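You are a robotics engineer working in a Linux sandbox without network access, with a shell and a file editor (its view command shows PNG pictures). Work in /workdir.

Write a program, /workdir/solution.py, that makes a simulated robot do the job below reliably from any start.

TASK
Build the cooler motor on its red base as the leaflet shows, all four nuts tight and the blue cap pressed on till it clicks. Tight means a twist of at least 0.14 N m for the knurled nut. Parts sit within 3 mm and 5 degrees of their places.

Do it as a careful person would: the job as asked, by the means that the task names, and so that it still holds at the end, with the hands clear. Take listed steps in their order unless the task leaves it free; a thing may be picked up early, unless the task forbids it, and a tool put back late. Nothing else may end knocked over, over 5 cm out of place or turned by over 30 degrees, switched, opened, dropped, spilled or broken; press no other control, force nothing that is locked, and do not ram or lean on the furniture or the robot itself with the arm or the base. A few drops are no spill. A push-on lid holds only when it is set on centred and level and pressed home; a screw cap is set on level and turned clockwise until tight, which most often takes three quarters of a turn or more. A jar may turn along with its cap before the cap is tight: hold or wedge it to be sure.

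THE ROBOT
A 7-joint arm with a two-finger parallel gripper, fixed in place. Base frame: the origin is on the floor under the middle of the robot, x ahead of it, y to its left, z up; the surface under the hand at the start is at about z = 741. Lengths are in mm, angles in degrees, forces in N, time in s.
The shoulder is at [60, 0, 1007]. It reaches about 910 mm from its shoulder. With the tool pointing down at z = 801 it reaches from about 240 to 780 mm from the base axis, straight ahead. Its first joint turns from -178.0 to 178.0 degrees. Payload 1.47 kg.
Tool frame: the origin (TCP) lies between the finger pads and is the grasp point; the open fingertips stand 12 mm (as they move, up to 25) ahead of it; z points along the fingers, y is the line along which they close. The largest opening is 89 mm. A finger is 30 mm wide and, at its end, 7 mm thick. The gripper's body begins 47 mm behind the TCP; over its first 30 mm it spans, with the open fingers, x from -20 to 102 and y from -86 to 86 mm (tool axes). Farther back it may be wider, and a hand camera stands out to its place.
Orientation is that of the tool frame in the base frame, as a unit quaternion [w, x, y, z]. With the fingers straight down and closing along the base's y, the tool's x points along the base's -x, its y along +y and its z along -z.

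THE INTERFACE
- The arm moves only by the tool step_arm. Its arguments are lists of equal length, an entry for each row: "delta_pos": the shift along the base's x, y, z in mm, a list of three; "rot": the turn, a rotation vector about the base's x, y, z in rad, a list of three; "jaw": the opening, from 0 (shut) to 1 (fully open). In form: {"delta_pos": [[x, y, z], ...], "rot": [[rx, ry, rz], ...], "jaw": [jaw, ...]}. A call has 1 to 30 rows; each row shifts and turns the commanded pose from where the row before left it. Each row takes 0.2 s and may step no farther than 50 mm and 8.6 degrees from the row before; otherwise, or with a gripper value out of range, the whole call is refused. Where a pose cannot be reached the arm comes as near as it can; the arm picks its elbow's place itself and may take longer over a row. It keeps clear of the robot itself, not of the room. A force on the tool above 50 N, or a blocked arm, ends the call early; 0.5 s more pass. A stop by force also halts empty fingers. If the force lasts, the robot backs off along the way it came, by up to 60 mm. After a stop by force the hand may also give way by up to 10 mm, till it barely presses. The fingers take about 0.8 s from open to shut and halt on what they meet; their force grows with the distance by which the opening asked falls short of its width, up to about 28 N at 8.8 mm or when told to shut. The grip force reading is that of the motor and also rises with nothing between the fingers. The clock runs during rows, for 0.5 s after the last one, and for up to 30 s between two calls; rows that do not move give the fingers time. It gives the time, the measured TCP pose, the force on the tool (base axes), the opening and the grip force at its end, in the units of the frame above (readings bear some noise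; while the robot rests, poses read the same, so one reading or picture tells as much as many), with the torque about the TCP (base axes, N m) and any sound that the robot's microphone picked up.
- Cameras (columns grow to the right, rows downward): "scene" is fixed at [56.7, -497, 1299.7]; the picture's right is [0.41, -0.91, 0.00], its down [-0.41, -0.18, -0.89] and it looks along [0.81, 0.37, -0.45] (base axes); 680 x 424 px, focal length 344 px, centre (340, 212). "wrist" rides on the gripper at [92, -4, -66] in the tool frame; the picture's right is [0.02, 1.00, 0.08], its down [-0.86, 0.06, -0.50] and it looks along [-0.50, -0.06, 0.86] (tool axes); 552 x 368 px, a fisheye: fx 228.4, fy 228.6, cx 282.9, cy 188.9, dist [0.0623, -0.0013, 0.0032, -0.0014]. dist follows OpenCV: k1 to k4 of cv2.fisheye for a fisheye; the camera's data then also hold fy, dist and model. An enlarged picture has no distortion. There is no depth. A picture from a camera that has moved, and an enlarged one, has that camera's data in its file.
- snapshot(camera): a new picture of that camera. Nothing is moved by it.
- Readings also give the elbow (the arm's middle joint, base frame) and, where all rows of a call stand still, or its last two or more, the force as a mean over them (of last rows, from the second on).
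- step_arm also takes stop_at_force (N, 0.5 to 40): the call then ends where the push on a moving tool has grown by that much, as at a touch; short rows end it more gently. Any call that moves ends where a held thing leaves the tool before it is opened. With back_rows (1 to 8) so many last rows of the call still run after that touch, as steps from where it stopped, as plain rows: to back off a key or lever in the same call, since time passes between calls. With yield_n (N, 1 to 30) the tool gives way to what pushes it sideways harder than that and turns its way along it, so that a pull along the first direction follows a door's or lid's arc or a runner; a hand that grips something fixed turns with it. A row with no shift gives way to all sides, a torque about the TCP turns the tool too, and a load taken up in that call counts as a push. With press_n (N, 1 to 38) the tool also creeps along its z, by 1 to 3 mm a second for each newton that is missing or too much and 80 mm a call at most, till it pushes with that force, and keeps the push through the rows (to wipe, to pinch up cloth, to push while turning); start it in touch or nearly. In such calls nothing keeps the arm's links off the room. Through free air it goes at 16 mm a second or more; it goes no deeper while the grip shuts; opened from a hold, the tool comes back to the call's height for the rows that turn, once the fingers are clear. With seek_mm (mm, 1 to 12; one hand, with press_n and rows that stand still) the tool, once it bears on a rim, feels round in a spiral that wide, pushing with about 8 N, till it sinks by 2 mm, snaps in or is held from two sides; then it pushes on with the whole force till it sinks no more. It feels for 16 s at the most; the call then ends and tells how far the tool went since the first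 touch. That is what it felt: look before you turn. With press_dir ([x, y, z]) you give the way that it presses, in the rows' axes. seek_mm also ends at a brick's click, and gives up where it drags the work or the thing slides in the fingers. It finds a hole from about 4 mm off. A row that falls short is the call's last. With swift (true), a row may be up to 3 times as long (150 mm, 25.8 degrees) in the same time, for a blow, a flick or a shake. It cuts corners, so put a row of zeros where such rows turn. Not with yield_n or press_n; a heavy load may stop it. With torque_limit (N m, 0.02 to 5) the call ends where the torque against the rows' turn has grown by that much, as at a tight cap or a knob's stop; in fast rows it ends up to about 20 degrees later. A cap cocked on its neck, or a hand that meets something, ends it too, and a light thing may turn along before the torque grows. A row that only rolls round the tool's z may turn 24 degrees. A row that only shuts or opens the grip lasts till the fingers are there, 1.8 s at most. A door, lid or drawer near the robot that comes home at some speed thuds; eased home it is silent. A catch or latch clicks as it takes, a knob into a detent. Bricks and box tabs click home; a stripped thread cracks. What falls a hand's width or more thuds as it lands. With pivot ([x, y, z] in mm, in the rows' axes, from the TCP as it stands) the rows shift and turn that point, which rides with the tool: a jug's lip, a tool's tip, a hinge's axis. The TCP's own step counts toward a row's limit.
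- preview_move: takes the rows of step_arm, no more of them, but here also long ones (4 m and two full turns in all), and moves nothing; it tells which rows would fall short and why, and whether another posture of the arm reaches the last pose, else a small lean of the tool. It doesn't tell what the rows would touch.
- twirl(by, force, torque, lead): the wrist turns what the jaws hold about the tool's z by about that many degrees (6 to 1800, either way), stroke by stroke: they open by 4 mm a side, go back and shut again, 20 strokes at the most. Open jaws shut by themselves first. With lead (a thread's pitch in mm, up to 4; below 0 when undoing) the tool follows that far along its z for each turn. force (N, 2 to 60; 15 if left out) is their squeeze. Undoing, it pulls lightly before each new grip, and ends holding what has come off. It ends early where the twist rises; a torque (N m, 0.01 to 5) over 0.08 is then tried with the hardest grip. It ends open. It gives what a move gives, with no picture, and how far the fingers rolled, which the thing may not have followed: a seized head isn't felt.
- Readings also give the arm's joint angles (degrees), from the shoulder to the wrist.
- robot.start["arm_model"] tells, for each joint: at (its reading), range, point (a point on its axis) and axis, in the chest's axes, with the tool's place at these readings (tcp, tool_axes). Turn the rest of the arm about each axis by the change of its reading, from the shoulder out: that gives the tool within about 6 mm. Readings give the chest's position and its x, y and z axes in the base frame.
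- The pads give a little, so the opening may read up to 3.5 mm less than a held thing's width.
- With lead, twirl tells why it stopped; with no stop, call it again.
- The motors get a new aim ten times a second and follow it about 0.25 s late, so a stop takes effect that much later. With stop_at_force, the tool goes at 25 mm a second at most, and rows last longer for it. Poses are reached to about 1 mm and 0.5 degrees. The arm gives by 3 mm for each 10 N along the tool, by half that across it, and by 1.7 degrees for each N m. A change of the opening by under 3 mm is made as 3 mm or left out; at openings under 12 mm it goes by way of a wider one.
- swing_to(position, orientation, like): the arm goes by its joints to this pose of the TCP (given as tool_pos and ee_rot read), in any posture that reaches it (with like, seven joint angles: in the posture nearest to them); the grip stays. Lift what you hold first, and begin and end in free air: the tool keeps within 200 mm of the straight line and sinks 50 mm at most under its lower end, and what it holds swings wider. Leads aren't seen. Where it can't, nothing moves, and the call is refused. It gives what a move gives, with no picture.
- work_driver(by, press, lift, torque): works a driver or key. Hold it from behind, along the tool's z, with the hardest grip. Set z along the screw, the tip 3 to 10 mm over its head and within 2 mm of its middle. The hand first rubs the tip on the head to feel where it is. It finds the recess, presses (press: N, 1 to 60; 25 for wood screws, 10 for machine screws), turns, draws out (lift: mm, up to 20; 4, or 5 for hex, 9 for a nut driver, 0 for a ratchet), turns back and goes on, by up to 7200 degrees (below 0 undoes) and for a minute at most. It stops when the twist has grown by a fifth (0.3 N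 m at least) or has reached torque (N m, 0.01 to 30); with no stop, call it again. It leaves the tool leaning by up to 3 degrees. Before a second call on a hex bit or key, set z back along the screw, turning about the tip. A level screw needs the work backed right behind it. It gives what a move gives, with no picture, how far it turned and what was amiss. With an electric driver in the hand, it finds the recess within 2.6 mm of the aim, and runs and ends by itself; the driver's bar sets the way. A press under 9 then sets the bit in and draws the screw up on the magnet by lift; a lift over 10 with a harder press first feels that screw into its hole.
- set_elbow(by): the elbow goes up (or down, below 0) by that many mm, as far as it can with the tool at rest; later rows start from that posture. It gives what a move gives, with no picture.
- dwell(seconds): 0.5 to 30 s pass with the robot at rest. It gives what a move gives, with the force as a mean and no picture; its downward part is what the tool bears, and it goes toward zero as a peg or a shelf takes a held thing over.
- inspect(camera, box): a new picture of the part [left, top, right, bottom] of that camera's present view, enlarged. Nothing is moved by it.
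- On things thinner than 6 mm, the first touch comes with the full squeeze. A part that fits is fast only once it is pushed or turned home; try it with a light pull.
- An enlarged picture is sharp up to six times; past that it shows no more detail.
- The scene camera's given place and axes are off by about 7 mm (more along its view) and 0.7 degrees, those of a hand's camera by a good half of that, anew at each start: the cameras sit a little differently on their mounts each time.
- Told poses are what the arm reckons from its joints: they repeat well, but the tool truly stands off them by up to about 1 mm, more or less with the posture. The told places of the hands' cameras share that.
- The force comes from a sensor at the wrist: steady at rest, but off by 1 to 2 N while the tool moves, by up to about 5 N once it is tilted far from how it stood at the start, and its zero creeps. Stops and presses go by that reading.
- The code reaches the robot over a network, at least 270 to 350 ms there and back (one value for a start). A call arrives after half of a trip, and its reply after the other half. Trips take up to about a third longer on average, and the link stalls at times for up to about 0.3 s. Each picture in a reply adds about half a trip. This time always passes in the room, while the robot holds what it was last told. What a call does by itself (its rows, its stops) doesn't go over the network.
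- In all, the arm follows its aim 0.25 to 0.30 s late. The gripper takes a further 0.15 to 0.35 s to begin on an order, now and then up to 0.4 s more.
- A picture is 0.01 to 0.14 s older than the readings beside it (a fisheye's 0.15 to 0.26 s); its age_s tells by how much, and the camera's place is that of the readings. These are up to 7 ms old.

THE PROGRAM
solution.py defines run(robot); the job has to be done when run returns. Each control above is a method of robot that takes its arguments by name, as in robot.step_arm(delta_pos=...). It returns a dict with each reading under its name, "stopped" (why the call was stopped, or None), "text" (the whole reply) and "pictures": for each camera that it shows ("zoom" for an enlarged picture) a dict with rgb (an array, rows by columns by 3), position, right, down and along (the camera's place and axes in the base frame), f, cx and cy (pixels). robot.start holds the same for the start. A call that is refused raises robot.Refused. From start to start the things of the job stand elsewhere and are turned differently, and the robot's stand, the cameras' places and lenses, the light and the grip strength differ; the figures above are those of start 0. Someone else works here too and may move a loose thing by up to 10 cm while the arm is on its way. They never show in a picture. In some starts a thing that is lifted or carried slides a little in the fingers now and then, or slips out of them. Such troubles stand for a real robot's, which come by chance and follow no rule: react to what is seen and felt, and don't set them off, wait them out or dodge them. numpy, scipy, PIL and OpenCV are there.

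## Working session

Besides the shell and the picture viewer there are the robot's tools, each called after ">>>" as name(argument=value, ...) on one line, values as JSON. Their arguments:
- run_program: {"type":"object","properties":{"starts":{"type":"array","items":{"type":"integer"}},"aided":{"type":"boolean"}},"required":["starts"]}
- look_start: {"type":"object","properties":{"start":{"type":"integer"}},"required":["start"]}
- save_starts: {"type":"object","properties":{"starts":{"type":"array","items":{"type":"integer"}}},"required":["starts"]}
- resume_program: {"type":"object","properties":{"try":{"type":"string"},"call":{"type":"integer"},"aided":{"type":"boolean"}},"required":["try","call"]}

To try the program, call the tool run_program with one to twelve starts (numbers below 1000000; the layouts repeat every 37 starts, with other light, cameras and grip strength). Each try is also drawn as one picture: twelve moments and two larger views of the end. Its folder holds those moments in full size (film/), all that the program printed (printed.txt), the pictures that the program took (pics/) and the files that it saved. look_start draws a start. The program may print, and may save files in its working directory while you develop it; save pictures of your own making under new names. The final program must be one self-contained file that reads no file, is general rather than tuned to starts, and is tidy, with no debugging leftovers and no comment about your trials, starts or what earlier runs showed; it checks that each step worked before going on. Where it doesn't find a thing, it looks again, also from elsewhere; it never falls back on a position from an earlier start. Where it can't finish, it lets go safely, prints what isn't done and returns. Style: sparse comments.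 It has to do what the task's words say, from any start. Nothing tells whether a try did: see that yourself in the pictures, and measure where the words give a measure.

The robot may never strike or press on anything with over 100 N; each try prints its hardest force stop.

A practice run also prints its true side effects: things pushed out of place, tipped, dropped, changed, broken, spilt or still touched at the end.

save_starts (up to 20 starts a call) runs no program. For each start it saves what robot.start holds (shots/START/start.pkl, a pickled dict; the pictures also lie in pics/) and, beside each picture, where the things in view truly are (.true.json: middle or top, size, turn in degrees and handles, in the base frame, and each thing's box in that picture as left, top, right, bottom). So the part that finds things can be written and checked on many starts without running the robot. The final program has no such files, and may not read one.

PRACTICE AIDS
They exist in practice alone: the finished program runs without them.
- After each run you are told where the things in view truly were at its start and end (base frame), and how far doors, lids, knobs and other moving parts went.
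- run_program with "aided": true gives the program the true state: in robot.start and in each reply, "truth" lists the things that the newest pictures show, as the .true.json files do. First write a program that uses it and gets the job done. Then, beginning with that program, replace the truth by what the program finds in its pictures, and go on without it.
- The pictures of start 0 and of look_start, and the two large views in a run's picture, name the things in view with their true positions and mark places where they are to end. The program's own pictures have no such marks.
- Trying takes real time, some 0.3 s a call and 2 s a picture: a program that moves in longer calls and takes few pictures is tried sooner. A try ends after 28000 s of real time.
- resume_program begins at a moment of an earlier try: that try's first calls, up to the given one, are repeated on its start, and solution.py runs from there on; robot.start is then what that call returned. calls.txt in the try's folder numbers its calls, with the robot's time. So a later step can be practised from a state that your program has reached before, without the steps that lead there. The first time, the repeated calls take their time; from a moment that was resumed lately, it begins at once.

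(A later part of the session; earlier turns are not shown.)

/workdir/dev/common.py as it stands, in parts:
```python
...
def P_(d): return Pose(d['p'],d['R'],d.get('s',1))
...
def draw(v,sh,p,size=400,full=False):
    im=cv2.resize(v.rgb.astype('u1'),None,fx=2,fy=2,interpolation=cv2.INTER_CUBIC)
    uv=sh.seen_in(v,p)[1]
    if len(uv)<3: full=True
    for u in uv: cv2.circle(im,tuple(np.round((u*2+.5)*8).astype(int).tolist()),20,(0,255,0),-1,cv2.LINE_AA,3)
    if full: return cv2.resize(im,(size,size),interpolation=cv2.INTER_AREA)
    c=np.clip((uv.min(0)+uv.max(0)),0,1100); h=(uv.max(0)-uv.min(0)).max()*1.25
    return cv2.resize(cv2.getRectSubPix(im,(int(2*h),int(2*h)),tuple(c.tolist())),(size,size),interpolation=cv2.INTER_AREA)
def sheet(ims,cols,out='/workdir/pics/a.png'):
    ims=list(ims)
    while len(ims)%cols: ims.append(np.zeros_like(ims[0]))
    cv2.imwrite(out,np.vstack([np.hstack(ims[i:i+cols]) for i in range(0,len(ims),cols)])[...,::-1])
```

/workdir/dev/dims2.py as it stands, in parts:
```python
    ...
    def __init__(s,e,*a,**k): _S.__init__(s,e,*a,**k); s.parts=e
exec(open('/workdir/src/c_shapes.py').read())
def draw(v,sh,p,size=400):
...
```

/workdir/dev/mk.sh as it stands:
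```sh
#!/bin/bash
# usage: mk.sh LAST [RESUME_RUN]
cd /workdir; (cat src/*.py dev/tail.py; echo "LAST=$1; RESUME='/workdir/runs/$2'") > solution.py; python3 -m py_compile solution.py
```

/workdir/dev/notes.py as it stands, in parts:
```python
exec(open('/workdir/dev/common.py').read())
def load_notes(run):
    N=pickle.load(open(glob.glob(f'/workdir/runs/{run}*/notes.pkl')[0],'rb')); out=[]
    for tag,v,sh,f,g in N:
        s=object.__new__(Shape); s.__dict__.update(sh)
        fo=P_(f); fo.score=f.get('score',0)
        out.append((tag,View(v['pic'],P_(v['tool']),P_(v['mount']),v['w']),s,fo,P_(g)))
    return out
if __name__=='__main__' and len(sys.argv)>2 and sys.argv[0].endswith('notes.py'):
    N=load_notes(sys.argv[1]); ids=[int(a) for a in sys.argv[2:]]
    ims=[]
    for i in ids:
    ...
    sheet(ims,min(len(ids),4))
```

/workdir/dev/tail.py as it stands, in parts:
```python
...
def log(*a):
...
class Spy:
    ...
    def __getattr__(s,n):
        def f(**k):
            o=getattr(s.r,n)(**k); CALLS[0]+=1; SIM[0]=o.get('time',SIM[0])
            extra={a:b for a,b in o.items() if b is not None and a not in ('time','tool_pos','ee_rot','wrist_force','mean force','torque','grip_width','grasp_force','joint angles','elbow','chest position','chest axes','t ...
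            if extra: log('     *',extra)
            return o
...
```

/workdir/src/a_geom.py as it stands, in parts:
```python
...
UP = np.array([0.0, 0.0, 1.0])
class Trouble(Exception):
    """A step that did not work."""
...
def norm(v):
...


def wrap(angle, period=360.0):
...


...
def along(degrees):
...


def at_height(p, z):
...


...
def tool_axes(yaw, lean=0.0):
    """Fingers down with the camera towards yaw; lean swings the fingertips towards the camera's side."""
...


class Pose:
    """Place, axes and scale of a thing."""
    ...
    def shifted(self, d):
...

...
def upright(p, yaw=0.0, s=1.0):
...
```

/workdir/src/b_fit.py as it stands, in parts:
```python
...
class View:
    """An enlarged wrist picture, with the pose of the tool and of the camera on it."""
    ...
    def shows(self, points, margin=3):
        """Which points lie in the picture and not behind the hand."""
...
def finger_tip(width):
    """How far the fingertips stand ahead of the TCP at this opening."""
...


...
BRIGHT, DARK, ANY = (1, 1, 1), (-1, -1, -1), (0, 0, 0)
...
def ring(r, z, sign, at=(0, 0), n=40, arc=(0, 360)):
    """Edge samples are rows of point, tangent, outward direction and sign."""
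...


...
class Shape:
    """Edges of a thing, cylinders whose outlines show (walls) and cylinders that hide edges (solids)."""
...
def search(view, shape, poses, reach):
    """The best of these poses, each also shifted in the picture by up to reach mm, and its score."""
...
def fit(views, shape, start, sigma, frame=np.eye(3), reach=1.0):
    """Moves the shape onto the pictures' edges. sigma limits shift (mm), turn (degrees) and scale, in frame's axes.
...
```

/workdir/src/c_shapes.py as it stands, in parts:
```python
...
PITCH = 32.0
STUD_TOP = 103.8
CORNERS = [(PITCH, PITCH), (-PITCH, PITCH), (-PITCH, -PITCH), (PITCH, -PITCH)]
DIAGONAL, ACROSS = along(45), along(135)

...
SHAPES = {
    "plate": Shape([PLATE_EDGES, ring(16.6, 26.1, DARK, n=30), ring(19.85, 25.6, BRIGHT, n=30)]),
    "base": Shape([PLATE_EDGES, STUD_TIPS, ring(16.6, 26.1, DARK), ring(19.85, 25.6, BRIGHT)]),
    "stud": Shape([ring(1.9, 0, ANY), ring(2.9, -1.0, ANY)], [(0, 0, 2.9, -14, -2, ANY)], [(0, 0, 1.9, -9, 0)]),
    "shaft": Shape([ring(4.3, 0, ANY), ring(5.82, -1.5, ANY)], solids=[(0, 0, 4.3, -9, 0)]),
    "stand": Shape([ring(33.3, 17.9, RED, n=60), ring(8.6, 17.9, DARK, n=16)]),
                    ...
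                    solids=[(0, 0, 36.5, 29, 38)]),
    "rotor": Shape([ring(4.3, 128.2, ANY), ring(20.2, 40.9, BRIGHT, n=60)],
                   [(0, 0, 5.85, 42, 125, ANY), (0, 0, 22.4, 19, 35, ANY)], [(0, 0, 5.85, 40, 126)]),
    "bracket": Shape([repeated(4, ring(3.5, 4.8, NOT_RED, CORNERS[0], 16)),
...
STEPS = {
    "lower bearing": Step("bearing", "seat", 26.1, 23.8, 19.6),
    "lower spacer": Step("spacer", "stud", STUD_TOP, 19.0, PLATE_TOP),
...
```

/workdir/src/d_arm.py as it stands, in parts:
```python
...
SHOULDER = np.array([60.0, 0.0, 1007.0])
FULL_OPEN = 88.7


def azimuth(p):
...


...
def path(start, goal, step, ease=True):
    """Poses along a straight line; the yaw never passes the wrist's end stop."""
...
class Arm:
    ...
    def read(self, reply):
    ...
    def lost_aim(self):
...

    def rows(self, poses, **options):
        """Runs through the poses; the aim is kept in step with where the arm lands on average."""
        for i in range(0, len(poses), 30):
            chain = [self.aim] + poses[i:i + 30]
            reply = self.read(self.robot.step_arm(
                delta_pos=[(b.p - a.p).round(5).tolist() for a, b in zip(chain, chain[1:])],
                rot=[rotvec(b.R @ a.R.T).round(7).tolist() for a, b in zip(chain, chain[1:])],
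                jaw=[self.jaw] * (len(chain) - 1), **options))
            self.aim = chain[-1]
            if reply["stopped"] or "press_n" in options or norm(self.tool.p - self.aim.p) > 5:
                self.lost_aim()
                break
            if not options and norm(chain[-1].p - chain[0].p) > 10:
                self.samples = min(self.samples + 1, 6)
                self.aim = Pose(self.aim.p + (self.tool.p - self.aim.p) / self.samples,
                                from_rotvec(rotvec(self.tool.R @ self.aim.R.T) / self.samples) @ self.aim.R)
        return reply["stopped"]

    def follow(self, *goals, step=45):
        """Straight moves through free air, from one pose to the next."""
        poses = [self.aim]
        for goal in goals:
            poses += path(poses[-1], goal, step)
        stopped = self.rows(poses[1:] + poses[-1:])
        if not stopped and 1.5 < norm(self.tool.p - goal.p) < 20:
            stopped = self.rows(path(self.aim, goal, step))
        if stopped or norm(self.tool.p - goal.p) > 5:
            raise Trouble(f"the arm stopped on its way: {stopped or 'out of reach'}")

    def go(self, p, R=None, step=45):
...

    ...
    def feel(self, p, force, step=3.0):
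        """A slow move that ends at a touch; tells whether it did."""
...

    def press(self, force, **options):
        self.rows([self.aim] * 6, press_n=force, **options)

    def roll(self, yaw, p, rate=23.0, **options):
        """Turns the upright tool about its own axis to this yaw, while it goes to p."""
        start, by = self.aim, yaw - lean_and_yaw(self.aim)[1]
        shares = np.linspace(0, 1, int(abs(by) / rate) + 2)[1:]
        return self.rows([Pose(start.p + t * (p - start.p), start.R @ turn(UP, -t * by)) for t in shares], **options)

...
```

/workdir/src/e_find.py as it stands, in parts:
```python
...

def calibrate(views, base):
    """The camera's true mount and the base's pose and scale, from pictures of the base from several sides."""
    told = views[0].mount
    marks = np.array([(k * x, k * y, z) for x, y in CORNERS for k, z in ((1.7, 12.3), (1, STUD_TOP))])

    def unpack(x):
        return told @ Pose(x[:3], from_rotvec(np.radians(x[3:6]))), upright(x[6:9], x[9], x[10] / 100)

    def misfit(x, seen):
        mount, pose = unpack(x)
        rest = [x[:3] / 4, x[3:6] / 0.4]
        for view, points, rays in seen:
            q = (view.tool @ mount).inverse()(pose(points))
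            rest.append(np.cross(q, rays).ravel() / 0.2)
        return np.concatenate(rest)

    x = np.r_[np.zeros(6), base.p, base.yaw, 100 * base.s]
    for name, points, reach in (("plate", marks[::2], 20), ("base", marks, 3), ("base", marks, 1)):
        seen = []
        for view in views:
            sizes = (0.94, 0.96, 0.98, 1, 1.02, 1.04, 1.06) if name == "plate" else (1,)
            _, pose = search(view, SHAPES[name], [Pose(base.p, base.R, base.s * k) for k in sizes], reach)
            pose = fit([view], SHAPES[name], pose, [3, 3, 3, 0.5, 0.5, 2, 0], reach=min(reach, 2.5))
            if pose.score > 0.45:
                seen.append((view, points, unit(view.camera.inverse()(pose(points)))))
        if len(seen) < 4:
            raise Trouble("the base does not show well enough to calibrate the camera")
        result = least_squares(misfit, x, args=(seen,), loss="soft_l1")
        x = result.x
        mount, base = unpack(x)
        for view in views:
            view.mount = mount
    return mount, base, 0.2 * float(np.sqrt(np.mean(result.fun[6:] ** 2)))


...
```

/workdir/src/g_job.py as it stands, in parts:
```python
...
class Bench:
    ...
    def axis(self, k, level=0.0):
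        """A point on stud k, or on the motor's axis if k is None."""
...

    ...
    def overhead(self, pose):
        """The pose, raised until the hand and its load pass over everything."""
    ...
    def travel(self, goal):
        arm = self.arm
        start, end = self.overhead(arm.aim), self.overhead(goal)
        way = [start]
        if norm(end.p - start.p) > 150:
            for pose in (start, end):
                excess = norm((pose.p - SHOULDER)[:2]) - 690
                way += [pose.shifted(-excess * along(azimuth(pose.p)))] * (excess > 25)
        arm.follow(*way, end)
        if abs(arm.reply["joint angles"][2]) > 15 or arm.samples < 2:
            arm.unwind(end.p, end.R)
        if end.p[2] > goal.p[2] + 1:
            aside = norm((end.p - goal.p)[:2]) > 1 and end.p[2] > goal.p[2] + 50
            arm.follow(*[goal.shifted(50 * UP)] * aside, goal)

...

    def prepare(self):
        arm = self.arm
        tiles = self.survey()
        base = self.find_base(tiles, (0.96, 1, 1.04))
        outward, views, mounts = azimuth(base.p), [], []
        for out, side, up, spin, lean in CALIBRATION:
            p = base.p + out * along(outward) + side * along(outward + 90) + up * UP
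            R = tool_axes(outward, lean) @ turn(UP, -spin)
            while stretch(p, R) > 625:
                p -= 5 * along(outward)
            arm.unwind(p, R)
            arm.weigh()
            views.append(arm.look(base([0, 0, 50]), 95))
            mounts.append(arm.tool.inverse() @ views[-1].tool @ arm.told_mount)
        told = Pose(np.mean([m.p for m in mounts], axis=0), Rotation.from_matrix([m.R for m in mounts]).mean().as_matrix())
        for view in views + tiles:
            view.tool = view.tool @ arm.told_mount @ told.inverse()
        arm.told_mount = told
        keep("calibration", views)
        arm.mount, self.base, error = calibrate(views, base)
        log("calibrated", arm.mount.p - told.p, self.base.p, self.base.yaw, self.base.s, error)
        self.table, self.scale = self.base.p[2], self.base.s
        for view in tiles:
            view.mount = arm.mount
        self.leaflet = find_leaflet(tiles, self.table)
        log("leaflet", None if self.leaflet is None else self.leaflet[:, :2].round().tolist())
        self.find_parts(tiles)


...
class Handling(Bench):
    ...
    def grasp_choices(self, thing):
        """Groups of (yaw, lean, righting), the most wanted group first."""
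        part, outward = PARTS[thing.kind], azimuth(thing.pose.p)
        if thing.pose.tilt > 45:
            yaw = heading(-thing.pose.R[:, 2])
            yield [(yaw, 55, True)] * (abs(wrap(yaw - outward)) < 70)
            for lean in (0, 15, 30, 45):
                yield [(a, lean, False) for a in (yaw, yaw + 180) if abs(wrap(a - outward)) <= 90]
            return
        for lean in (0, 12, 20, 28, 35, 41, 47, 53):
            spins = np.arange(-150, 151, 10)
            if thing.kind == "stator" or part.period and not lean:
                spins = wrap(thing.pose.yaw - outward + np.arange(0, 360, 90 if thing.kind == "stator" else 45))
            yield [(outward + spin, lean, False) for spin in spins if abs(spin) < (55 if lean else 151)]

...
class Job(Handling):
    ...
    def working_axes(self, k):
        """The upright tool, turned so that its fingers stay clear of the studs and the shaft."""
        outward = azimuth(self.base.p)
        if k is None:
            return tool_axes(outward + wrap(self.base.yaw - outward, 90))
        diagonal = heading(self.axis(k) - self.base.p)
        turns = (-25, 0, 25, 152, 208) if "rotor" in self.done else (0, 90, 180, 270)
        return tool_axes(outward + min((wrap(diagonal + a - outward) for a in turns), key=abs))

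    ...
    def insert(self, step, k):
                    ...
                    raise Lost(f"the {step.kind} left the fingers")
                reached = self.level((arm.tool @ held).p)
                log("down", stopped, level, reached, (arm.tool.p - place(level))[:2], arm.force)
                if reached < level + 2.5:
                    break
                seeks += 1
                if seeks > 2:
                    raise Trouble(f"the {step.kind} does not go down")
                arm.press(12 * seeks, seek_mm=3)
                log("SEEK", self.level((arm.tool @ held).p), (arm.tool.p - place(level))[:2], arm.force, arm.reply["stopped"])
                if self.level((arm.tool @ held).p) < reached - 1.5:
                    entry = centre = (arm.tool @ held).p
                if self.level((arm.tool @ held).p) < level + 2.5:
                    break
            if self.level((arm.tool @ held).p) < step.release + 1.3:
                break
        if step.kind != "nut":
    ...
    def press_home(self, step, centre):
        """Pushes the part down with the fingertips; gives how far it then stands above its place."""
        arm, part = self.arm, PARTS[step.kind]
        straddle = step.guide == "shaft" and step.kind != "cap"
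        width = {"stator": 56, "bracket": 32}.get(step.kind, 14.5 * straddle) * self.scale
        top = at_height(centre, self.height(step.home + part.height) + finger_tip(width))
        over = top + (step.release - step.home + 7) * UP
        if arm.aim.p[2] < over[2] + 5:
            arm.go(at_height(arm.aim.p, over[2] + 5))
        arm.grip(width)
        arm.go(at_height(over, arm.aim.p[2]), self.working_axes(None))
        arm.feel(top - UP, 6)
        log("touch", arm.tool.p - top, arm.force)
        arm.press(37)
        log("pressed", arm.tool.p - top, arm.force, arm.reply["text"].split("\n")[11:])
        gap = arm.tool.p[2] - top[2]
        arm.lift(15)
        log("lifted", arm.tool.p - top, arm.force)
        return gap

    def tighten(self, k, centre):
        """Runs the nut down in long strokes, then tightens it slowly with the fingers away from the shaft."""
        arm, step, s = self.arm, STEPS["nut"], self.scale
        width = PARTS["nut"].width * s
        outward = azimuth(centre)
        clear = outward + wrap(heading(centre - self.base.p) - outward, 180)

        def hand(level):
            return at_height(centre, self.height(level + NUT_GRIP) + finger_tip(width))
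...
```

```bash
cd /workdir && cat >> dev/notes.py <<'EOF'
def load_kept(run):
    K=pickle.load(open(glob.glob(f'/workdir/runs/{run}/kept.pkl')[0],'rb'))
    return [(t,[View(v['pic'],P_(v['tool']),P_(v['mount']),v['w']) for v in vs]) for t,vs in K]
EOF
sed -i "s#{run}\*/notes.pkl#{run}/notes.pkl#" dev/notes.py
cat > dev/t1.py <<'EOF'
exec(open('/workdir/dev/notes.py').read())
ims=[]
for run,p,s in (('012_start4',(505,-258,748.5),.976),('012_start2',(583,-356,738.8),1.038)):
    vs=load_kept(run)[0][1]
    pose=upright(p,0,s)
    for v in vs:
        if v.shows(pose([[0,0,40]]))[0]:
            f=fit([v],SHAPES['rotor'],search(v,SHAPES['rotor'],[pose],3)[1],[3,3,0,0,0,0,0]); print(f.score,f.share); ims.append(draw(v,SHAPES['rotor'],f))
for run,b in (('012_start0',upright((597.52,-33.72,742.69),1.722,1.009)),('012_start4',upright((664.75,37.09,747.55),-2.112,.976))):
    vs=load_kept(run)[1][1]
    for v in (vs[0],vs[3],vs[7]):
        ims.append(draw(v,Shape([ring(1.9,STUD_TOP,ANY,CORNERS[0],16),ring(5,STUD_TOP,ANY,CORNERS[0],4)]),b))
sheet(ims,5)
EOF
python3 dev/t1.py
```

```text
0.46875766691070636 1.0
0.6587449343465765 0.5864661654135338
0.6681344457439292 1.0
```

View /workdir/pics/a.png

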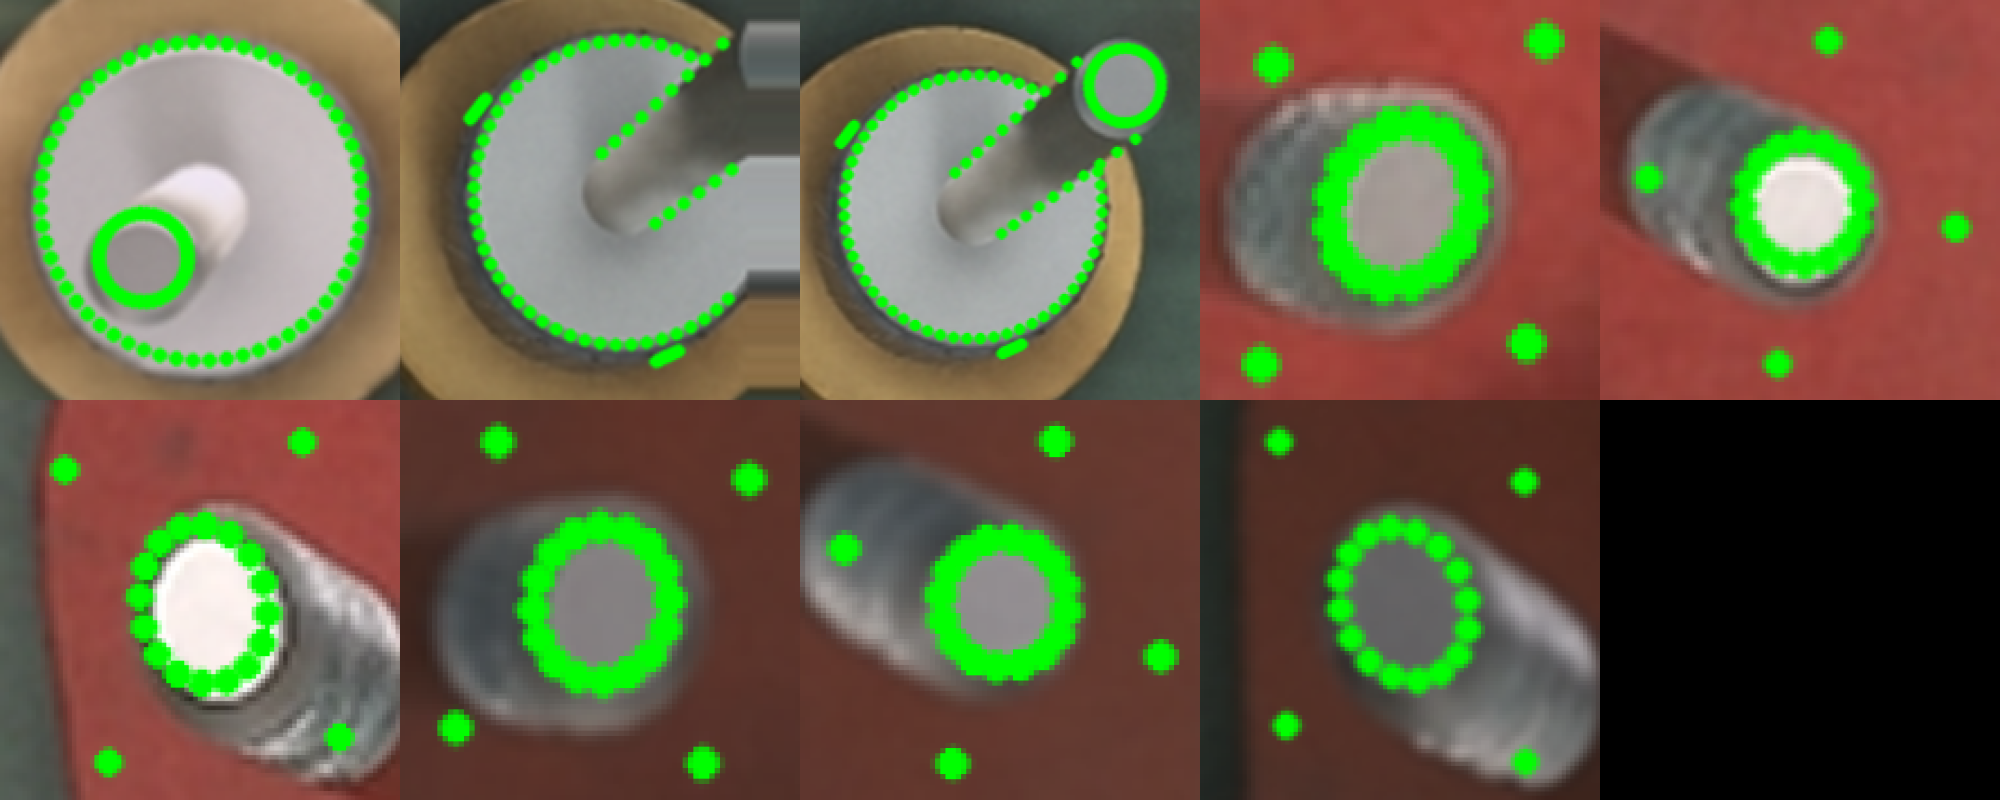

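```bash
cd /workdir && cat > dev/ed.py <<'EOF'
def edit(f,*pairs):
    p='/workdir/'+(f if '/' in f else 'src/'+f); s=open(p).read()
    for a,b in zip(pairs[::2],pairs[1::2]):
        if isinstance(a,tuple):
            i=s.index(a[0]); j=s.index(a[1],i) if a[1] else len(s); s=s[:i]+b+s[j:]
        else:
            assert s.count(a)==1,(s.count(a),a); s=s.replace(a,b)
    open(p,'w').write(s)
EOF
python3 - <<'EOF'
exec(open('/workdir/dev/ed.py').read())
edit('c_shapes.py','''    "rotor": Shape([ring(4.3, 128.2, ANY), ring(20.2, 40.9, BRIGHT, n=60)],
                   [(0, 0, 5.85, 42, 125, ANY), (0, 0, 22.4, 19, 35, ANY)], [(0, 0, 5.85, 40, 126)]),''',
'''    "rotor": Shape([ring(4.3, 128.2, ANY, n=24), ring(5.82, 126.7, ANY, n=24), ring(20.2, 40.9, BRIGHT, n=48),
                    ring(22.4, 37, ANY, n=32)],
                   [(0, 0, 5.85, 42, 125, ANY), (0, 0, 22.4, 19, 35, ANY)], [(0, 0, 5.85, 40, 126), (0, 0, 21, 37, 40.5)]),''',
'26.1, 23.8, 19.6)','26.1, 24.0, 19.0)')
edit('d_arm.py',
'''            if reply["stopped"] or "press_n" in options''','''            if reply["stopped"] and "stop_at_force" in options:
                nearest = min(chain, key=lambda pose: norm(pose.p - self.tool.p))
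                self.aim, self.samples = Pose(at_height(nearest.p, self.tool.p[2]), nearest.R), min(self.samples, 1)
                break
            if reply["stopped"] or "press_n" in options''',
'''        if not stopped and 1.5 < norm(self.tool.p - goal.p) < 20:
            stopped = self.rows(path(self.aim, goal, step))
''','''        for _ in range(3):
            if not stopped and 1.5 < norm(self.tool.p - goal.p) < 25:
                self.lost_aim()
                stopped = self.rows(path(self.aim, goal, step) + [goal])
''',
' > 5:\n                self.lost_aim()',' > 25:\n                self.lost_aim()',
('    def press(self','    def roll('),'''    def seek(self, force):
        """Feels round for the hole while pushing, then eases off."""
        self.rows([self.aim] * 4, press_n=force, seek_mm=3)
        self.rows([self.aim.shifted(GIVE * max(self.force[2], 0) * UP)] * 2)
        self.lost_aim()

    def push(self, force):
        """From a touch, bears down with this force and no side force, then eases off; gives the height reached."""
        start, zero, outward = self.aim, self.force, along(azimuth(self.aim.p))
        for _ in range(12):
            load = self.force - zero
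            if load[2] > force - 1.5:
                break
            more = float(np.clip(force - load[2], 2, 12))
            shift = 0.14 * at_height(load, 0) - 0.1 * more * outward + (0.1 * load @ outward - GIVE * more) * UP
            if self.rows([self.aim.shifted(shift)] * 2):
                break
            log("   push", self.force - zero, self.tool.p - start.p, self.aim.p - start.p)
        reached = self.tool.p[2]
        self.go(start.p + 2 * UP, start.R, 10)
        return reached

''',
'FULL_OPEN = 88.7\n','FULL_OPEN = 88.7\nGIVE = 0.3  # mm that the arm yields for each newton\n')
edit('e_find.py',
'def calibrate(views, base):','def calibrate(views, told, base, table=None):',
'    told = views[0].mount\n','',
'        rest = [x[:3] / 4, x[3:6] / 0.4]\n','        rest = [x[:3] / 4, x[3:6] / 0.4, [0 if table is None else (x[8] - table) / 0.05]]\n',
'("base", marks, 1)):','("base", marks, 1))[table is not None:]:',
'result.fun[6:]','result.fun[7:]')
edit('g_job.py',
'''                way += [pose.shifted(-excess * along(azimuth(pose.p)))] * (excess > 25)
''','''                if excess > 25:
                    way.append(pose.shifted(-excess * along(azimuth(pose.p))))
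''',
'''            arm.follow(*[goal.shifted(50 * UP)] * aside, goal)''','''            arm.follow(*([goal.shifted(50 * UP)] if aside else []), goal)''',
'''            yield [(yaw, 55, True)] * (abs(wrap(yaw - outward)) < 70)
''','''            if abs(wrap(yaw - outward)) < 70:
                yield [(yaw, 55, True)]
''',
('        arm.mount, self.base, error = calibrate','        for view in tiles:'),'''        arm.mount, self.base, error = calibrate(views, told, base)
        log("calibrated", arm.mount.p - told.p, self.base.p, self.base.yaw, self.base.s, error)
        self.table, self.scale = self.base.p[2], self.base.s
        arm.mount, self.base, error = calibrate(views, told, self.base, self.touch_seat())
        log("calibrated", arm.mount.p - told.p, self.base.p, self.base.yaw, self.base.s, error)
        self.table, self.scale = self.base.p[2], self.base.s
''',
'''    def prepare(self):
''','''    def square_axes(self):
        """The upright tool, turned so that it fits between the studs."""
        outward = azimuth(self.base.p)
        return tool_axes(outward + wrap(self.base.yaw - outward, 90))

    def touch_seat(self):
        """The table's height, from a light touch on the rim of the bearing seat."""
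        arm, width = self.arm, 28 * self.scale
        rim = self.axis(None, SEAT_TOP) + finger_tip(width) * UP
        arm.jaw = width / FULL_OPEN
        self.travel(Pose(rim + 7 * UP, self.square_axes()))
        touched = arm.feel(rim - 7 * UP, 4, 1.5)
        error = arm.push(4) - rim[2] if touched else None
        arm.follow(self.overhead(arm.aim))
        if error is None:
            raise Trouble("the bearing seat is not where it was seen")
        return self.table + error

    def prepare(self):
''',
'''        outward = azimuth(self.base.p)
        if k is None:
            return tool_axes(outward + wrap(self.base.yaw - outward, 90))
''','''        if k is None:
            return self.square_axes()
        outward = azimuth(self.base.p)
''',
'arm.press(12 * seeks, seek_mm=3)','arm.seek(12 * seeks)',
('        arm.press(37)','    def tighten'),'''        gap = arm.push(39) - top[2]
        log("pressed", gap)
        return gap

''')
edit('c_shapes.py','STUD_TOP = 103.8\n','STUD_TOP = 103.8\nSEAT_TOP = 26.1\n')
edit('dev/tail.py',"if extra: log('     *',extra)","extra={a:str(b)[:70] for a,b in extra.items() if not any(w in a for w in ('times;','joints allow','taken','stopped in'))}\n            if extra and 'as much as was asked' not in o['text']: log('     *',extra)\n            elif len(extra)>1: log('     *',extra)")
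EOF
dev/mk.sh 14
```

```text
(no output)
```

>>> run_program(starts=[0,1,3,6], aided=true)

```text
start 0: the program ran to its end; ended at 744 s after 354 calls; force stops 0; side effects: wm bearing0 is still touched; picture: runs/013_start0/film.png
truly, at the start (base frame, mm): motor base middle [597.0, -34.0, 793.0], turned -88.0 degrees; sealed bearing middle [785.0, 108.0, 746.0], turned -67.0 degrees; sealed bearing middle [722.0, 193.0, 746.0], turned -78.0 degrees; stud spacer middle [576.0, 204.0, 764.0], turned -118.0 degrees; stud spacer middle [550.0, 153.0, 764.0], turned 134.0 degrees; stud spacer middle [573.0, 112.0, 764.0], turned -122.0 degrees; stud spacer middle [546.0, 93.0, 764.0], turned 80.0 degrees; stud spacer middle [600.0, 196.0, 764.0], turned 86.0 degrees; stud spacer middle [623.0, 168.0, 764.0], turned 132.0 degrees; stud spacer middle [601.0, 108.0, 764.0], turned 9.0 degrees; stud spacer middle [599.0, 78.0, 764.0], turned 132.0 degrees; rewound stator middle [531.0, -167.0, 762.0], turned -93.0 degrees; motor rotor middle [522.0, -324.0, 806.0], turned -114.0 degrees; bearing bracket middle [673.0, -199.0, 748.0], turned -123.0 degrees; shaft sleeve middle [751.0, 147.0, 750.0], turned -81.0 degrees; cooling fan middle [672.0, -339.0, 751.0], turned -68.0 degrees
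truly, at the end (base frame, mm): motor base middle [592.0, -36.0, 793.0], turned -90.0 degrees; sealed bearing middle [596.0, -32.0, 886.0], turned -103.0 degrees; stud spacer middle [560.0, -68.0, 812.0], turned -95.0 degrees; stud spacer middle [560.0, -67.0, 767.0], turned 67.0 degrees; stud spacer middle [560.0, -4.0, 767.0], turned -160.0 degrees; stud spacer middle [624.0, -3.0, 767.0], turned 24.0 degrees; stud spacer middle [560.0, -3.0, 812.0], turned 49.0 degrees; stud spacer middle [624.0, -67.0, 767.0], turned 108.0 degrees; stud spacer middle [624.0, -3.0, 812.0], turned 17.0 degrees; stud spacer middle [624.0, -67.0, 812.0], turned 46.0 degrees; rewound stator middle [592.0, -35.0, 789.0], turned 0.0 degrees; motor rotor middle [594.0, -34.0, 826.0], turned -74.0 degrees; bearing bracket middle [592.0, -36.0, 832.0], turned -90.0 degrees; shaft sleeve middle [751.0, 147.0, 750.0], turned -81.0 degrees; cooling fan middle [672.0, -339.0, 751.0], turned -68.0 degrees; knurled nut middle [691.0, 287.0, 747.0], turned -74.0 degrees

start 1: the program ran to its end; ended at 544 s after 255 calls; force stops 0; side effects: none; picture: runs/013_start1/film.png
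truly, at the start (base frame, mm): motor base middle [606.0, -10.0, 795.0], turned -92.0 degrees; sealed bearing middle [790.0, 80.0, 748.0], turned -96.0 degrees; sealed bearing middle [721.0, 239.0, 748.0], turned -72.0 degrees; stud spacer middle [591.0, 227.0, 766.0], turned -148.0 degrees; stud spacer middle [583.0, 200.0, 766.0], turned -143.0 degrees; stud spacer middle [571.0, 122.0, 766.0], turned -133.0 degrees; stud spacer middle [586.0, 102.0, 766.0], turned 175.0 degrees; stud spacer middle [626.0, 231.0, 766.0], turned 17.0 degrees; stud spacer middle [622.0, 192.0, 766.0], turned -137.0 degrees; stud spacer middle [609.0, 152.0, 766.0], turned 134.0 degrees; stud spacer middle [638.0, 105.0, 766.0], turned -107.0 degrees; rewound stator middle [471.0, -82.0, 764.0], turned -81.0 degrees; motor rotor middle [604.0, -361.0, 760.0], turned -121.0 degrees; bearing bracket middle [688.0, -221.0, 750.0], turned -92.0 degrees; shaft sleeve middle [727.0, 121.0, 752.0], turned -78.0 degrees; cooling fan middle [779.0, -322.0, 754.0], turned -81.0 degrees
truly, at the end (base frame, mm): motor base middle [606.0, -10.0, 795.0], turned -92.0 degrees; sealed bearing middle [790.0, 80.0, 748.0], turned -96.0 degrees; sealed bearing middle [606.0, -10.0, 766.0], turned -95.0 degrees; stud spacer middle [575.0, 23.0, 769.0], turned -169.0 degrees; stud spacer middle [570.0, 122.0, 766.0], turned -133.0 degrees; stud spacer middle [586.0, 102.0, 766.0], turned 175.0 degrees; stud spacer middle [626.0, 231.0, 766.0], turned 17.0 degrees; stud spacer middle [621.0, 192.0, 766.0], turned -137.0 degrees; stud spacer middle [639.0, 21.0, 769.0], turned -133.0 degrees; rewound stator middle [606.0, -10.0, 791.0], turned -2.0 degrees; motor rotor middle [604.0, -361.0, 760.0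], turned -121.0 degrees; bearing bracket middle [688.0, -221.0, 750.0], turned -92.0 degrees; shaft sleeve middle [727.0, 121.0, 752.0], turned -78.0 degrees; cooling fan middle [779.0, -322.0, 754.0], turned -81.0 degrees; knurled nut middle [692.0, 332.0, 749.0], turned -97.0 degrees; knurled nut middle [775.0, 221.0, 749.0], turned -118.0 degrees

start 3: the program ran to its end; ended at 757 s after 374 calls; force stops 0; side effects: wm bearing1 is still touched; picture: runs/013_start3/film.png
truly, at the start (base frame, mm): motor base middle [595.0, -3.0, 790.0], turned -80.0 degrees; sealed bearing middle [755.0, 12.0, 745.0], turned -78.0 degrees; sealed bearing middle [780.0, 80.0, 745.0], turned -103.0 degrees; stud spacer middle [554.0, 270.0, 762.0], turned 144.0 degrees; stud spacer middle [558.0, 238.0, 762.0], turned -119.0 degrees; stud spacer middle [554.0, 191.0, 762.0], turned -23.0 degrees; stud spacer middle [557.0, 144.0, 762.0], turned 39.0 degrees; stud spacer middle [587.0, 256.0, 762.0], turned -101.0 degrees; stud spacer middle [596.0, 195.0, 762.0], turned 126.0 degrees; stud spacer middle [587.0, 167.0, 762.0], turned -141.0 degrees; stud spacer middle [597.0, 140.0, 762.0], turned -48.0 degrees; rewound stator middle [485.0, -161.0, 760.0], turned -49.0 degrees; motor rotor middle [621.0, -309.0, 804.0], turned 152.0 degrees; bearing bracket middle [714.0, -344.0, 747.0], turned -87.0 degrees; shaft sleeve middle [656.0, 229.0, 748.0], turned -75.0 degrees; cooling fan middle [754.0, -153.0, 750.0], turned -64.0 degrees
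truly, at the end (base frame, mm): motor base middle [595.0, -3.0, 790.0], turned -80.0 degrees; sealed bearing middle [600.0, -3.0, 882.0], turned -97.0 degrees; stud spacer middle [570.0, -39.0, 765.0], turned 120.0 degrees; stud spacer middle [631.0, -28.0, 808.0], turned -54.0 degrees; stud spacer middle [560.0, 22.0, 765.0], turned -13.0 degrees; stud spacer middle [631.0, -28.0, 765.0], turned -151.0 degrees; stud spacer middle [620.0, 33.0, 808.0], turned 116.0 degrees; stud spacer middle [559.0, 22.0, 808.0], turned -170.0 degrees; stud spacer middle [570.0, -39.0, 808.0], turned 24.0 degrees; rewound stator middle [596.0, -3.0, 787.0], turned 10.0 degrees; motor rotor middle [597.0, -3.0, 822.0], turned -168.0 degrees; bearing bracket middle [595.0, -3.0, 828.0], turned -80.0 degrees; shaft sleeve middle [656.0, 229.0, 748.0], turned -75.0 degrees; cooling fan middle [754.0, -153.0, 750.0], turned -64.0 degrees; knurled nut middle [688.0, 112.0, 746.0], turned -118.0 degrees; knurled nut middle [817.0, 12.0, 746.0], turned -103.0 degrees

start 6: the program ran to its end; ended at 460 s after 203 calls; force stops 0; side effects: wm stator is still touched; picture: runs/013_start6/film.png
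truly, at the start (base frame, mm): motor base middle [616.0, -76.0, 783.0], turned -94.0 degrees; sealed bearing middle [754.0, 53.0, 736.0], turned -98.0 degrees; sealed bearing middle [773.0, 166.0, 736.0], turned -110.0 degrees; stud spacer middle [593.0, 161.0, 754.0], turned -115.0 degrees; stud spacer middle [549.0, 131.0, 754.0], turned 38.0 degrees; stud spacer middle [556.0, 100.0, 754.0], turned 18.0 degrees; stud spacer middle [508.0, 58.0, 754.0], turned 127.0 degrees; stud spacer middle [632.0, 148.0, 754.0], turned 66.0 degrees; stud spacer middle [604.0, 102.0, 754.0], turned 137.0 degrees; stud spacer middle [570.0, 76.0, 754.0], turned 145.0 degrees; stud spacer middle [571.0, 25.0, 754.0], turned 61.0 degrees; rewound stator middle [510.0, -215.0, 752.0], turned -133.0 degrees; motor rotor middle [602.0, -412.0, 748.0], turned -139.0 degrees; bearing bracket middle [819.0, -315.0, 738.0], turned -102.0 degrees; shaft sleeve middle [826.0, 229.0, 740.0], turned -110.0 degrees; cooling fan middle [640.0, -249.0, 742.0], turned -69.0 degrees
truly, at the end (base frame, mm): motor base middle [612.0, -75.0, 783.0], turned -90.0 degrees; sealed bearing middle [586.0, -87.0, 756.0], turned -89.0 degrees; stud spacer middle [549.0, 131.0, 754.0], turned 38.0 degrees; stud spacer middle [556.0, 100.0, 754.0], turned 18.0 degrees; stud spacer middle [644.0, -107.0, 757.0], turned 70.0 degrees; stud spacer middle [643.0, -44.0, 757.0], turned 67.0 degrees; stud spacer middle [570.0, 76.0, 754.0], turned 145.0 degrees; stud spacer middle [571.0, 25.0, 754.0], turned 61.0 degrees; rewound stator middle [612.0, -75.0, 782.0], turned -90.0 degrees; motor rotor middle [602.0, -412.0, 748.0], turned -139.0 degrees; bearing bracket middle [819.0, -315.0, 738.0], turned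 -102.0 degrees; cooling fan middle [640.0, -249.0, 742.0], turned -69.0 degrees; knurled nut middle [749.0, -5.0, 737.0], turned -124.0 degrees; knurled nut middle [678.0, 71.0, 737.0], turned -95.0 degrees; knurled nut middle [690.0, 127.0, 737.0], turned -91.0 degrees; peg board middle [575.0, 112.0, 741.0], turned -118.0 degrees
```

```bash
cd /workdir; cat > dev/lg.sh <<'EOF'
#!/bin/bash
# usage: lg.sh RUN FROM_PATTERN [TO_PATTERN]
sed -n "/$2/,/${3:-ZZZZ}/p" /workdir/runs/$1/log.txt | grep -v '\^^\|~~~\|  File ' | sed "s/'//g; s/ s 1.000//; s/ rot \[[-0. ]*\]//; s/ share 1.00//; s/  */ /g; s/ [0-9]*r\]/]/" | cut -c1-${W:-170}
EOF
chmod +x dev/lg.sh; for i in 0 1 3 6; do grep calibrated runs/013_start$i/log.txt; done; dev/lg.sh 013_start0 "= lower bearing" "= lower spacer" | tail -12;  dev/lg.sh 013_start0 "= stator" | grep -v "spacer\|pick\|grip"
```

```text
[45 69s 60r] calibrated [1.19 2.55 4.45] [597.56 -33.64 742.38] 1.691 1.009 0.095
[52 85s 71r] calibrated [1.29 2.58 4.86] [597.64 -33.62 741.62] 1.728 1.011 0.103
[45 70s 59r] calibrated [ 4.36  3.11 -3.49] [605.6  -9.4 743.3] -2.2 1.011 0.112
[52 87s 70r] calibrated [ 4.39  3.12 -3.28] [605.65  -9.38 742.87] -2.176 1.012 0.114
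[45 68s 57r] calibrated [-0.22 -1.   -1.73] [595.22  -3.6  740.63] 9.815 0.97 0.095
[55 87s 69r] calibrated [-0.17 -0.98 -1.53] [595.27  -3.58 740.2 ] 9.837 0.97 0.097
[45 70s 60r] calibrated [0.67 4.06 3.04] [618.   -74.77 731.79] 85.684 0.996 0.196
[55 90s 73r] calibrated [0.55 4.31 2.9 ] [617.91 -74.76 732.34] 85.647 0.994 0.198
[75 156s] push [ 0.8 0. 10.2] [ 0.09 -0.33 -3.3 ] [ -3.69 0.28 -10.87]
[76 157s] push [ 0.4 -0.3 13.7] [-0.11 -0.13 -4.3 ] [ -4.78 0.36 -14.39]
[77 159s] push [ 1.1 -0.4 16. ] [-0.01 -0.13 -5.9 ] [ -5.92 0.39 -17.95]
[78 160s] push [-0.7 -0.1 22.6] [-0.01 -0.13 -5.9 ] [ -6.96 0.41 -21.44]
[79 161s] push [-1.7 0.8 27.6] [-0.01 -0.13 -5.9 ] [ -8.26 0.47 -25.11]
[80 162s] push [-2.8 0.4 33.6] [-0.01 -0.13 -5.9 ] [ -9.63 0.65 -28.7 ]
[81 164s] push [-2.2 -0.3 36. ] [-0.11 -0.13 -5.9 ] [-0.11 -0.13 -5.9 ]
[82 165s] push [-1.3 0.2 36.7] [-0.11 -0.13 -5.9 ] [-0.72 -0.16 -7.02]
[83 166s] push [-2.1 0.4 38.7] [-0.11 -0.13 -5.9 ] [-1.13 -0.11 -7.84]
[87 174s] pressed -1.047
[89 176s] #5 fitted bearing score 0.89 d(tool) [-0.34 -0.1 1.54]
[90 178s] ===== lower spacer 3
[173 359s] ===== stator None
[175 363s] #34 spot stator score 0.74 d(tool) [-0.14 -0.18 0. ]
[181 374s] #35 spot stator score 0.66 d(tool) [ 0.78 0.06 -0. ] rot [-0. -0. -0.04]
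[183 377s] #36 hand stator score 0.66 share 0.91 d(tool) [-0.25 0.01 -0.02] rot [ 0.02 -0.36 0.03]
[186 385s] #37 base score 0.73 d(tool) [-0.09 0.22 -0. ] rot [-0. -0. -0.03]
[187 385s] #38 hand stator score 0.62 share 0.91 d(tool) [-0.24 -0.05 -0.12] rot [-0. -0.45 0.04]
[189 391s] down False 86.4 86.431 [-0.11 0.22] [-0.3 -0.1 -5.8]
[190 393s] down False 66.4 66.54 [0.29 0.02] [-0.4 0.4 -6.5]
[191 397s] down False 26.7 27.648 [0.59 0.32] [-1.1 -0.1 -2.9]
[194 401s] #39 fitted stator score 0.44 d(tool) [ 0.02 -0.02 1.01] rot [-0. 0. 0.38]
[195 402s] ===== rotor None
[197 407s] #40 spot rotor score 0.85 d(tool) [ 0.22 0.26 -0. ] rot [0. 0. 0.01]
[201 415s] #41 spot rotor score 0.69 d(tool) [ 0.2 0.07 -0. ] rot [-0. -0. -0.02]
[203 417s] #42 hand rotor score 0.67 share 0.89 d(tool) [0.03 0.48 0.15] rot [-0.2 -0.01 -0. ]
[206 424s] #43 base score 0.78 d(tool) [-0.19 -0.19 0. ] rot [0. 0. 0.04]
[207 424s] #44 hand rotor score 0.74 share 0.90 d(tool) [ 0.51 -0.14 0.16] rot [ 0.09 0.43 -0. ]
[209 430s] down False 46.0 45.708 [ 0.01 -0.22] [-0.7 0.1 -2.7]
[210 432s] down False 26.0 26.213 [-0.19 -0.22] [-1. 0.1 -2.7]
[211 434s] down False 18.9 20.077 [ 0.31 -0.32] [-0.9 0.3 -0.8]
[214 437s] #45 fitted rotor score 0.75 d(tool) [0.04 0.15 0.67]
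[227 463s] #49 base score 0.76 d(tool) [ 0.36 -0.26 0. ] rot [ 0. -0. -0.01]
[228 463s] #50 stud score 0.82 d(tool) [-0.35 -0.19 -0. ] s 1.004
[231 472s] down False 55.7 55.827 [-0.31 0.17] [-0.8 -0.2 0.5]
[246 499s] #56 base score 0.77 d(tool) [-0.29 0.14 -0. ] rot [-0. 0. 0.02]
[247 499s] #57 stud score 0.77 d(tool) [-0.2 0.07 -0. ] s 1.005
[250 508s] down False 55.7 56.71 [ 0.18 -0.19] [-1.1 0.2 1.6]
[265 534s] #63 base score 0.76 d(tool) [ 0.2 -0.18 0. ] rot [0. 0. 0.01]
[266 534s] #64 stud score 0.75 d(tool) [ 0.36 -0.12 -0. ] s 1.002
[269 541s] down True 55.7 101.476 [0.34 0.38] [-1. 0.3 0.3]
[270 552s] * {stopped: stopped in row 4: it sank and bears again, or is held from two sides; , the tool went since the first touch: [-1.7, -0.6, -0.3]}
[271 554s] SEEK 56.671 [-1.66 -1.02] [-1.1 0. 0.9] None
[286 579s] #70 base score 0.75 d(tool) [0.01 0.57 0. ] rot [ 0. -0. 0.28]
[287 579s] #71 stud score 0.74 d(tool) [ 0.26 0.07 -0. ] s 1.002
[290 586s] down True 55.7 102.169 [ 0.21 -0.21] [-0.7 0.2 0.1]
[291 599s] * {stopped: stopped in row 4: it sank and bears again, or is held from two sides; , the tool went since the first touch: [-2.1, -0.1, -0.3]}
[292 600s] SEEK 56.155 [-2.49 -0.11] [-0.9 -0.5 0.2] None
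[296 605s] ===== bracket None
[298 609s] #74 spot bracket score 0.73 d(tool) [ 0.02 -0.08 0. ]
[302 616s] #75 spot bracket score 0.69 share 0.76 d(tool) [ 0.3 0.13 -0. ] rot [0. 0. 0.01]
[304 618s] #76 hand bracket score 0.69 share 0.67 d(tool) [-0.06 -0. 0.13] rot [ 0.01 -0.23 0.06]
[307 625s] #77 base score 0.71 d(tool) [-1.23 0.11 0. ] rot [-0. -0. -0.91]
[308 625s] #78 shaft score 0.86 d(tool) [-0.02 -0.36 0.01] s 0.992
[309 625s] #79 hand bracket score 0.68 share 0.68 d(tool) [ 0.11 -0.01 -0.06] rot [ 0.01 -0.07 -0.09]
[311 632s] down False 142.3 142.055 [-0.66 -0.28] [-0.9 0.2 -1. ]
[312 634s] down False 122.3 121.471 [-0.17 -0.02] [-0.9 0.1 -1.1]
[313 638s] down False 82.2 83.668 [ 0.33 -0.22] [-1.6 0.6 1.9]
[316 641s] #80 fitted bracket score 0.57 d(tool) [0.06 0.13 0.42] rot [-0. 0. 0.08]
[317 643s] ===== upper bearing None
[319 647s] #81 spot bearing score 0.87 d(tool) [0.18 0.39 0.04]
[323 655s] #82 spot bearing score 0.85 d(tool) [-0.05 0.22 -0.01]
[325 657s] #83 hand bearing score 0.89 share 0.96 d(tool) [-0.49 -0.03 0.63] rot [ 0.09 0.02 -0. ]
[329 668s] #84 hand bearing score 0.86 share 0.97 d(tool) [-0.05 -0.03 0.04] rot [ 0.04 -0.03 -0. ]
[331 673s] set down [596.75 348.57 741.62] [-0.1 0.33 0.45] [26.2, 41.0, 7.8, 96.5, -9.6, 30.8, 6.4] [-1. -0.3 2. ]
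[335 681s] #85 spot bearing score 0.81 d(tool) [-0.21 -0.51 0. ]
[339 688s] #86 spot bearing score 0.81 d(tool) [-0.01 0.51 0. ] rot [-0. -0. -0.01]
[341 690s] #87 hand bearing score 0.84 share 0.96 d(tool) [-0.22 -0.03 0.47] rot [ 0.11 0.04 -0. ]
[344 698s] #88 base score 0.68 d(tool) [-0.18 0.1 -0. ] rot [ 0. -0. -0.07]
[345 698s] #89 shaft score 0.89 d(tool) [ 0.26 -0.22 0.01] s 0.991
[346 698s] #90 hand bearing score 0.85 share 0.96 d(tool) [-0.04 -0.02 0.03] rot [ 0.03 -0.01 -0. ]
[348 704s] down False 142.3 145.492 [0.39 0.13] [-1.4 -0.1 5.1]
[349 721s] * {the tool went since the first touch: [2.6, 2.5, -4.9]}
[350 722s] SEEK 140.94 [2.39 2.93] [-0.6 -0.2 4.8] None
[351 724s] down True 122.3 140.446 [-0.33 0.2 ] [-1.4 -0.6 0.2]
[352 741s] * {the tool went since the first touch: [2.6, 0.9, -2.3]}
[353 743s] SEEK 138.268 [2.37 0.9 ] [-1.2 0.3 5. ] None
[354 744s] down True 122.3 138.168 [-0.43 -0.86] [-1.6 -0.1 1.6]
[354 744s] Traceback (most recent call last):
 job.fit_part(name,k)
 centre = self.insert(step, k)
 raise Trouble(f"the {step.kind} does not go down")
<run_path>.Trouble: the bearing does not go down

[354 744s] 18:08:40 cpu 73.879
```

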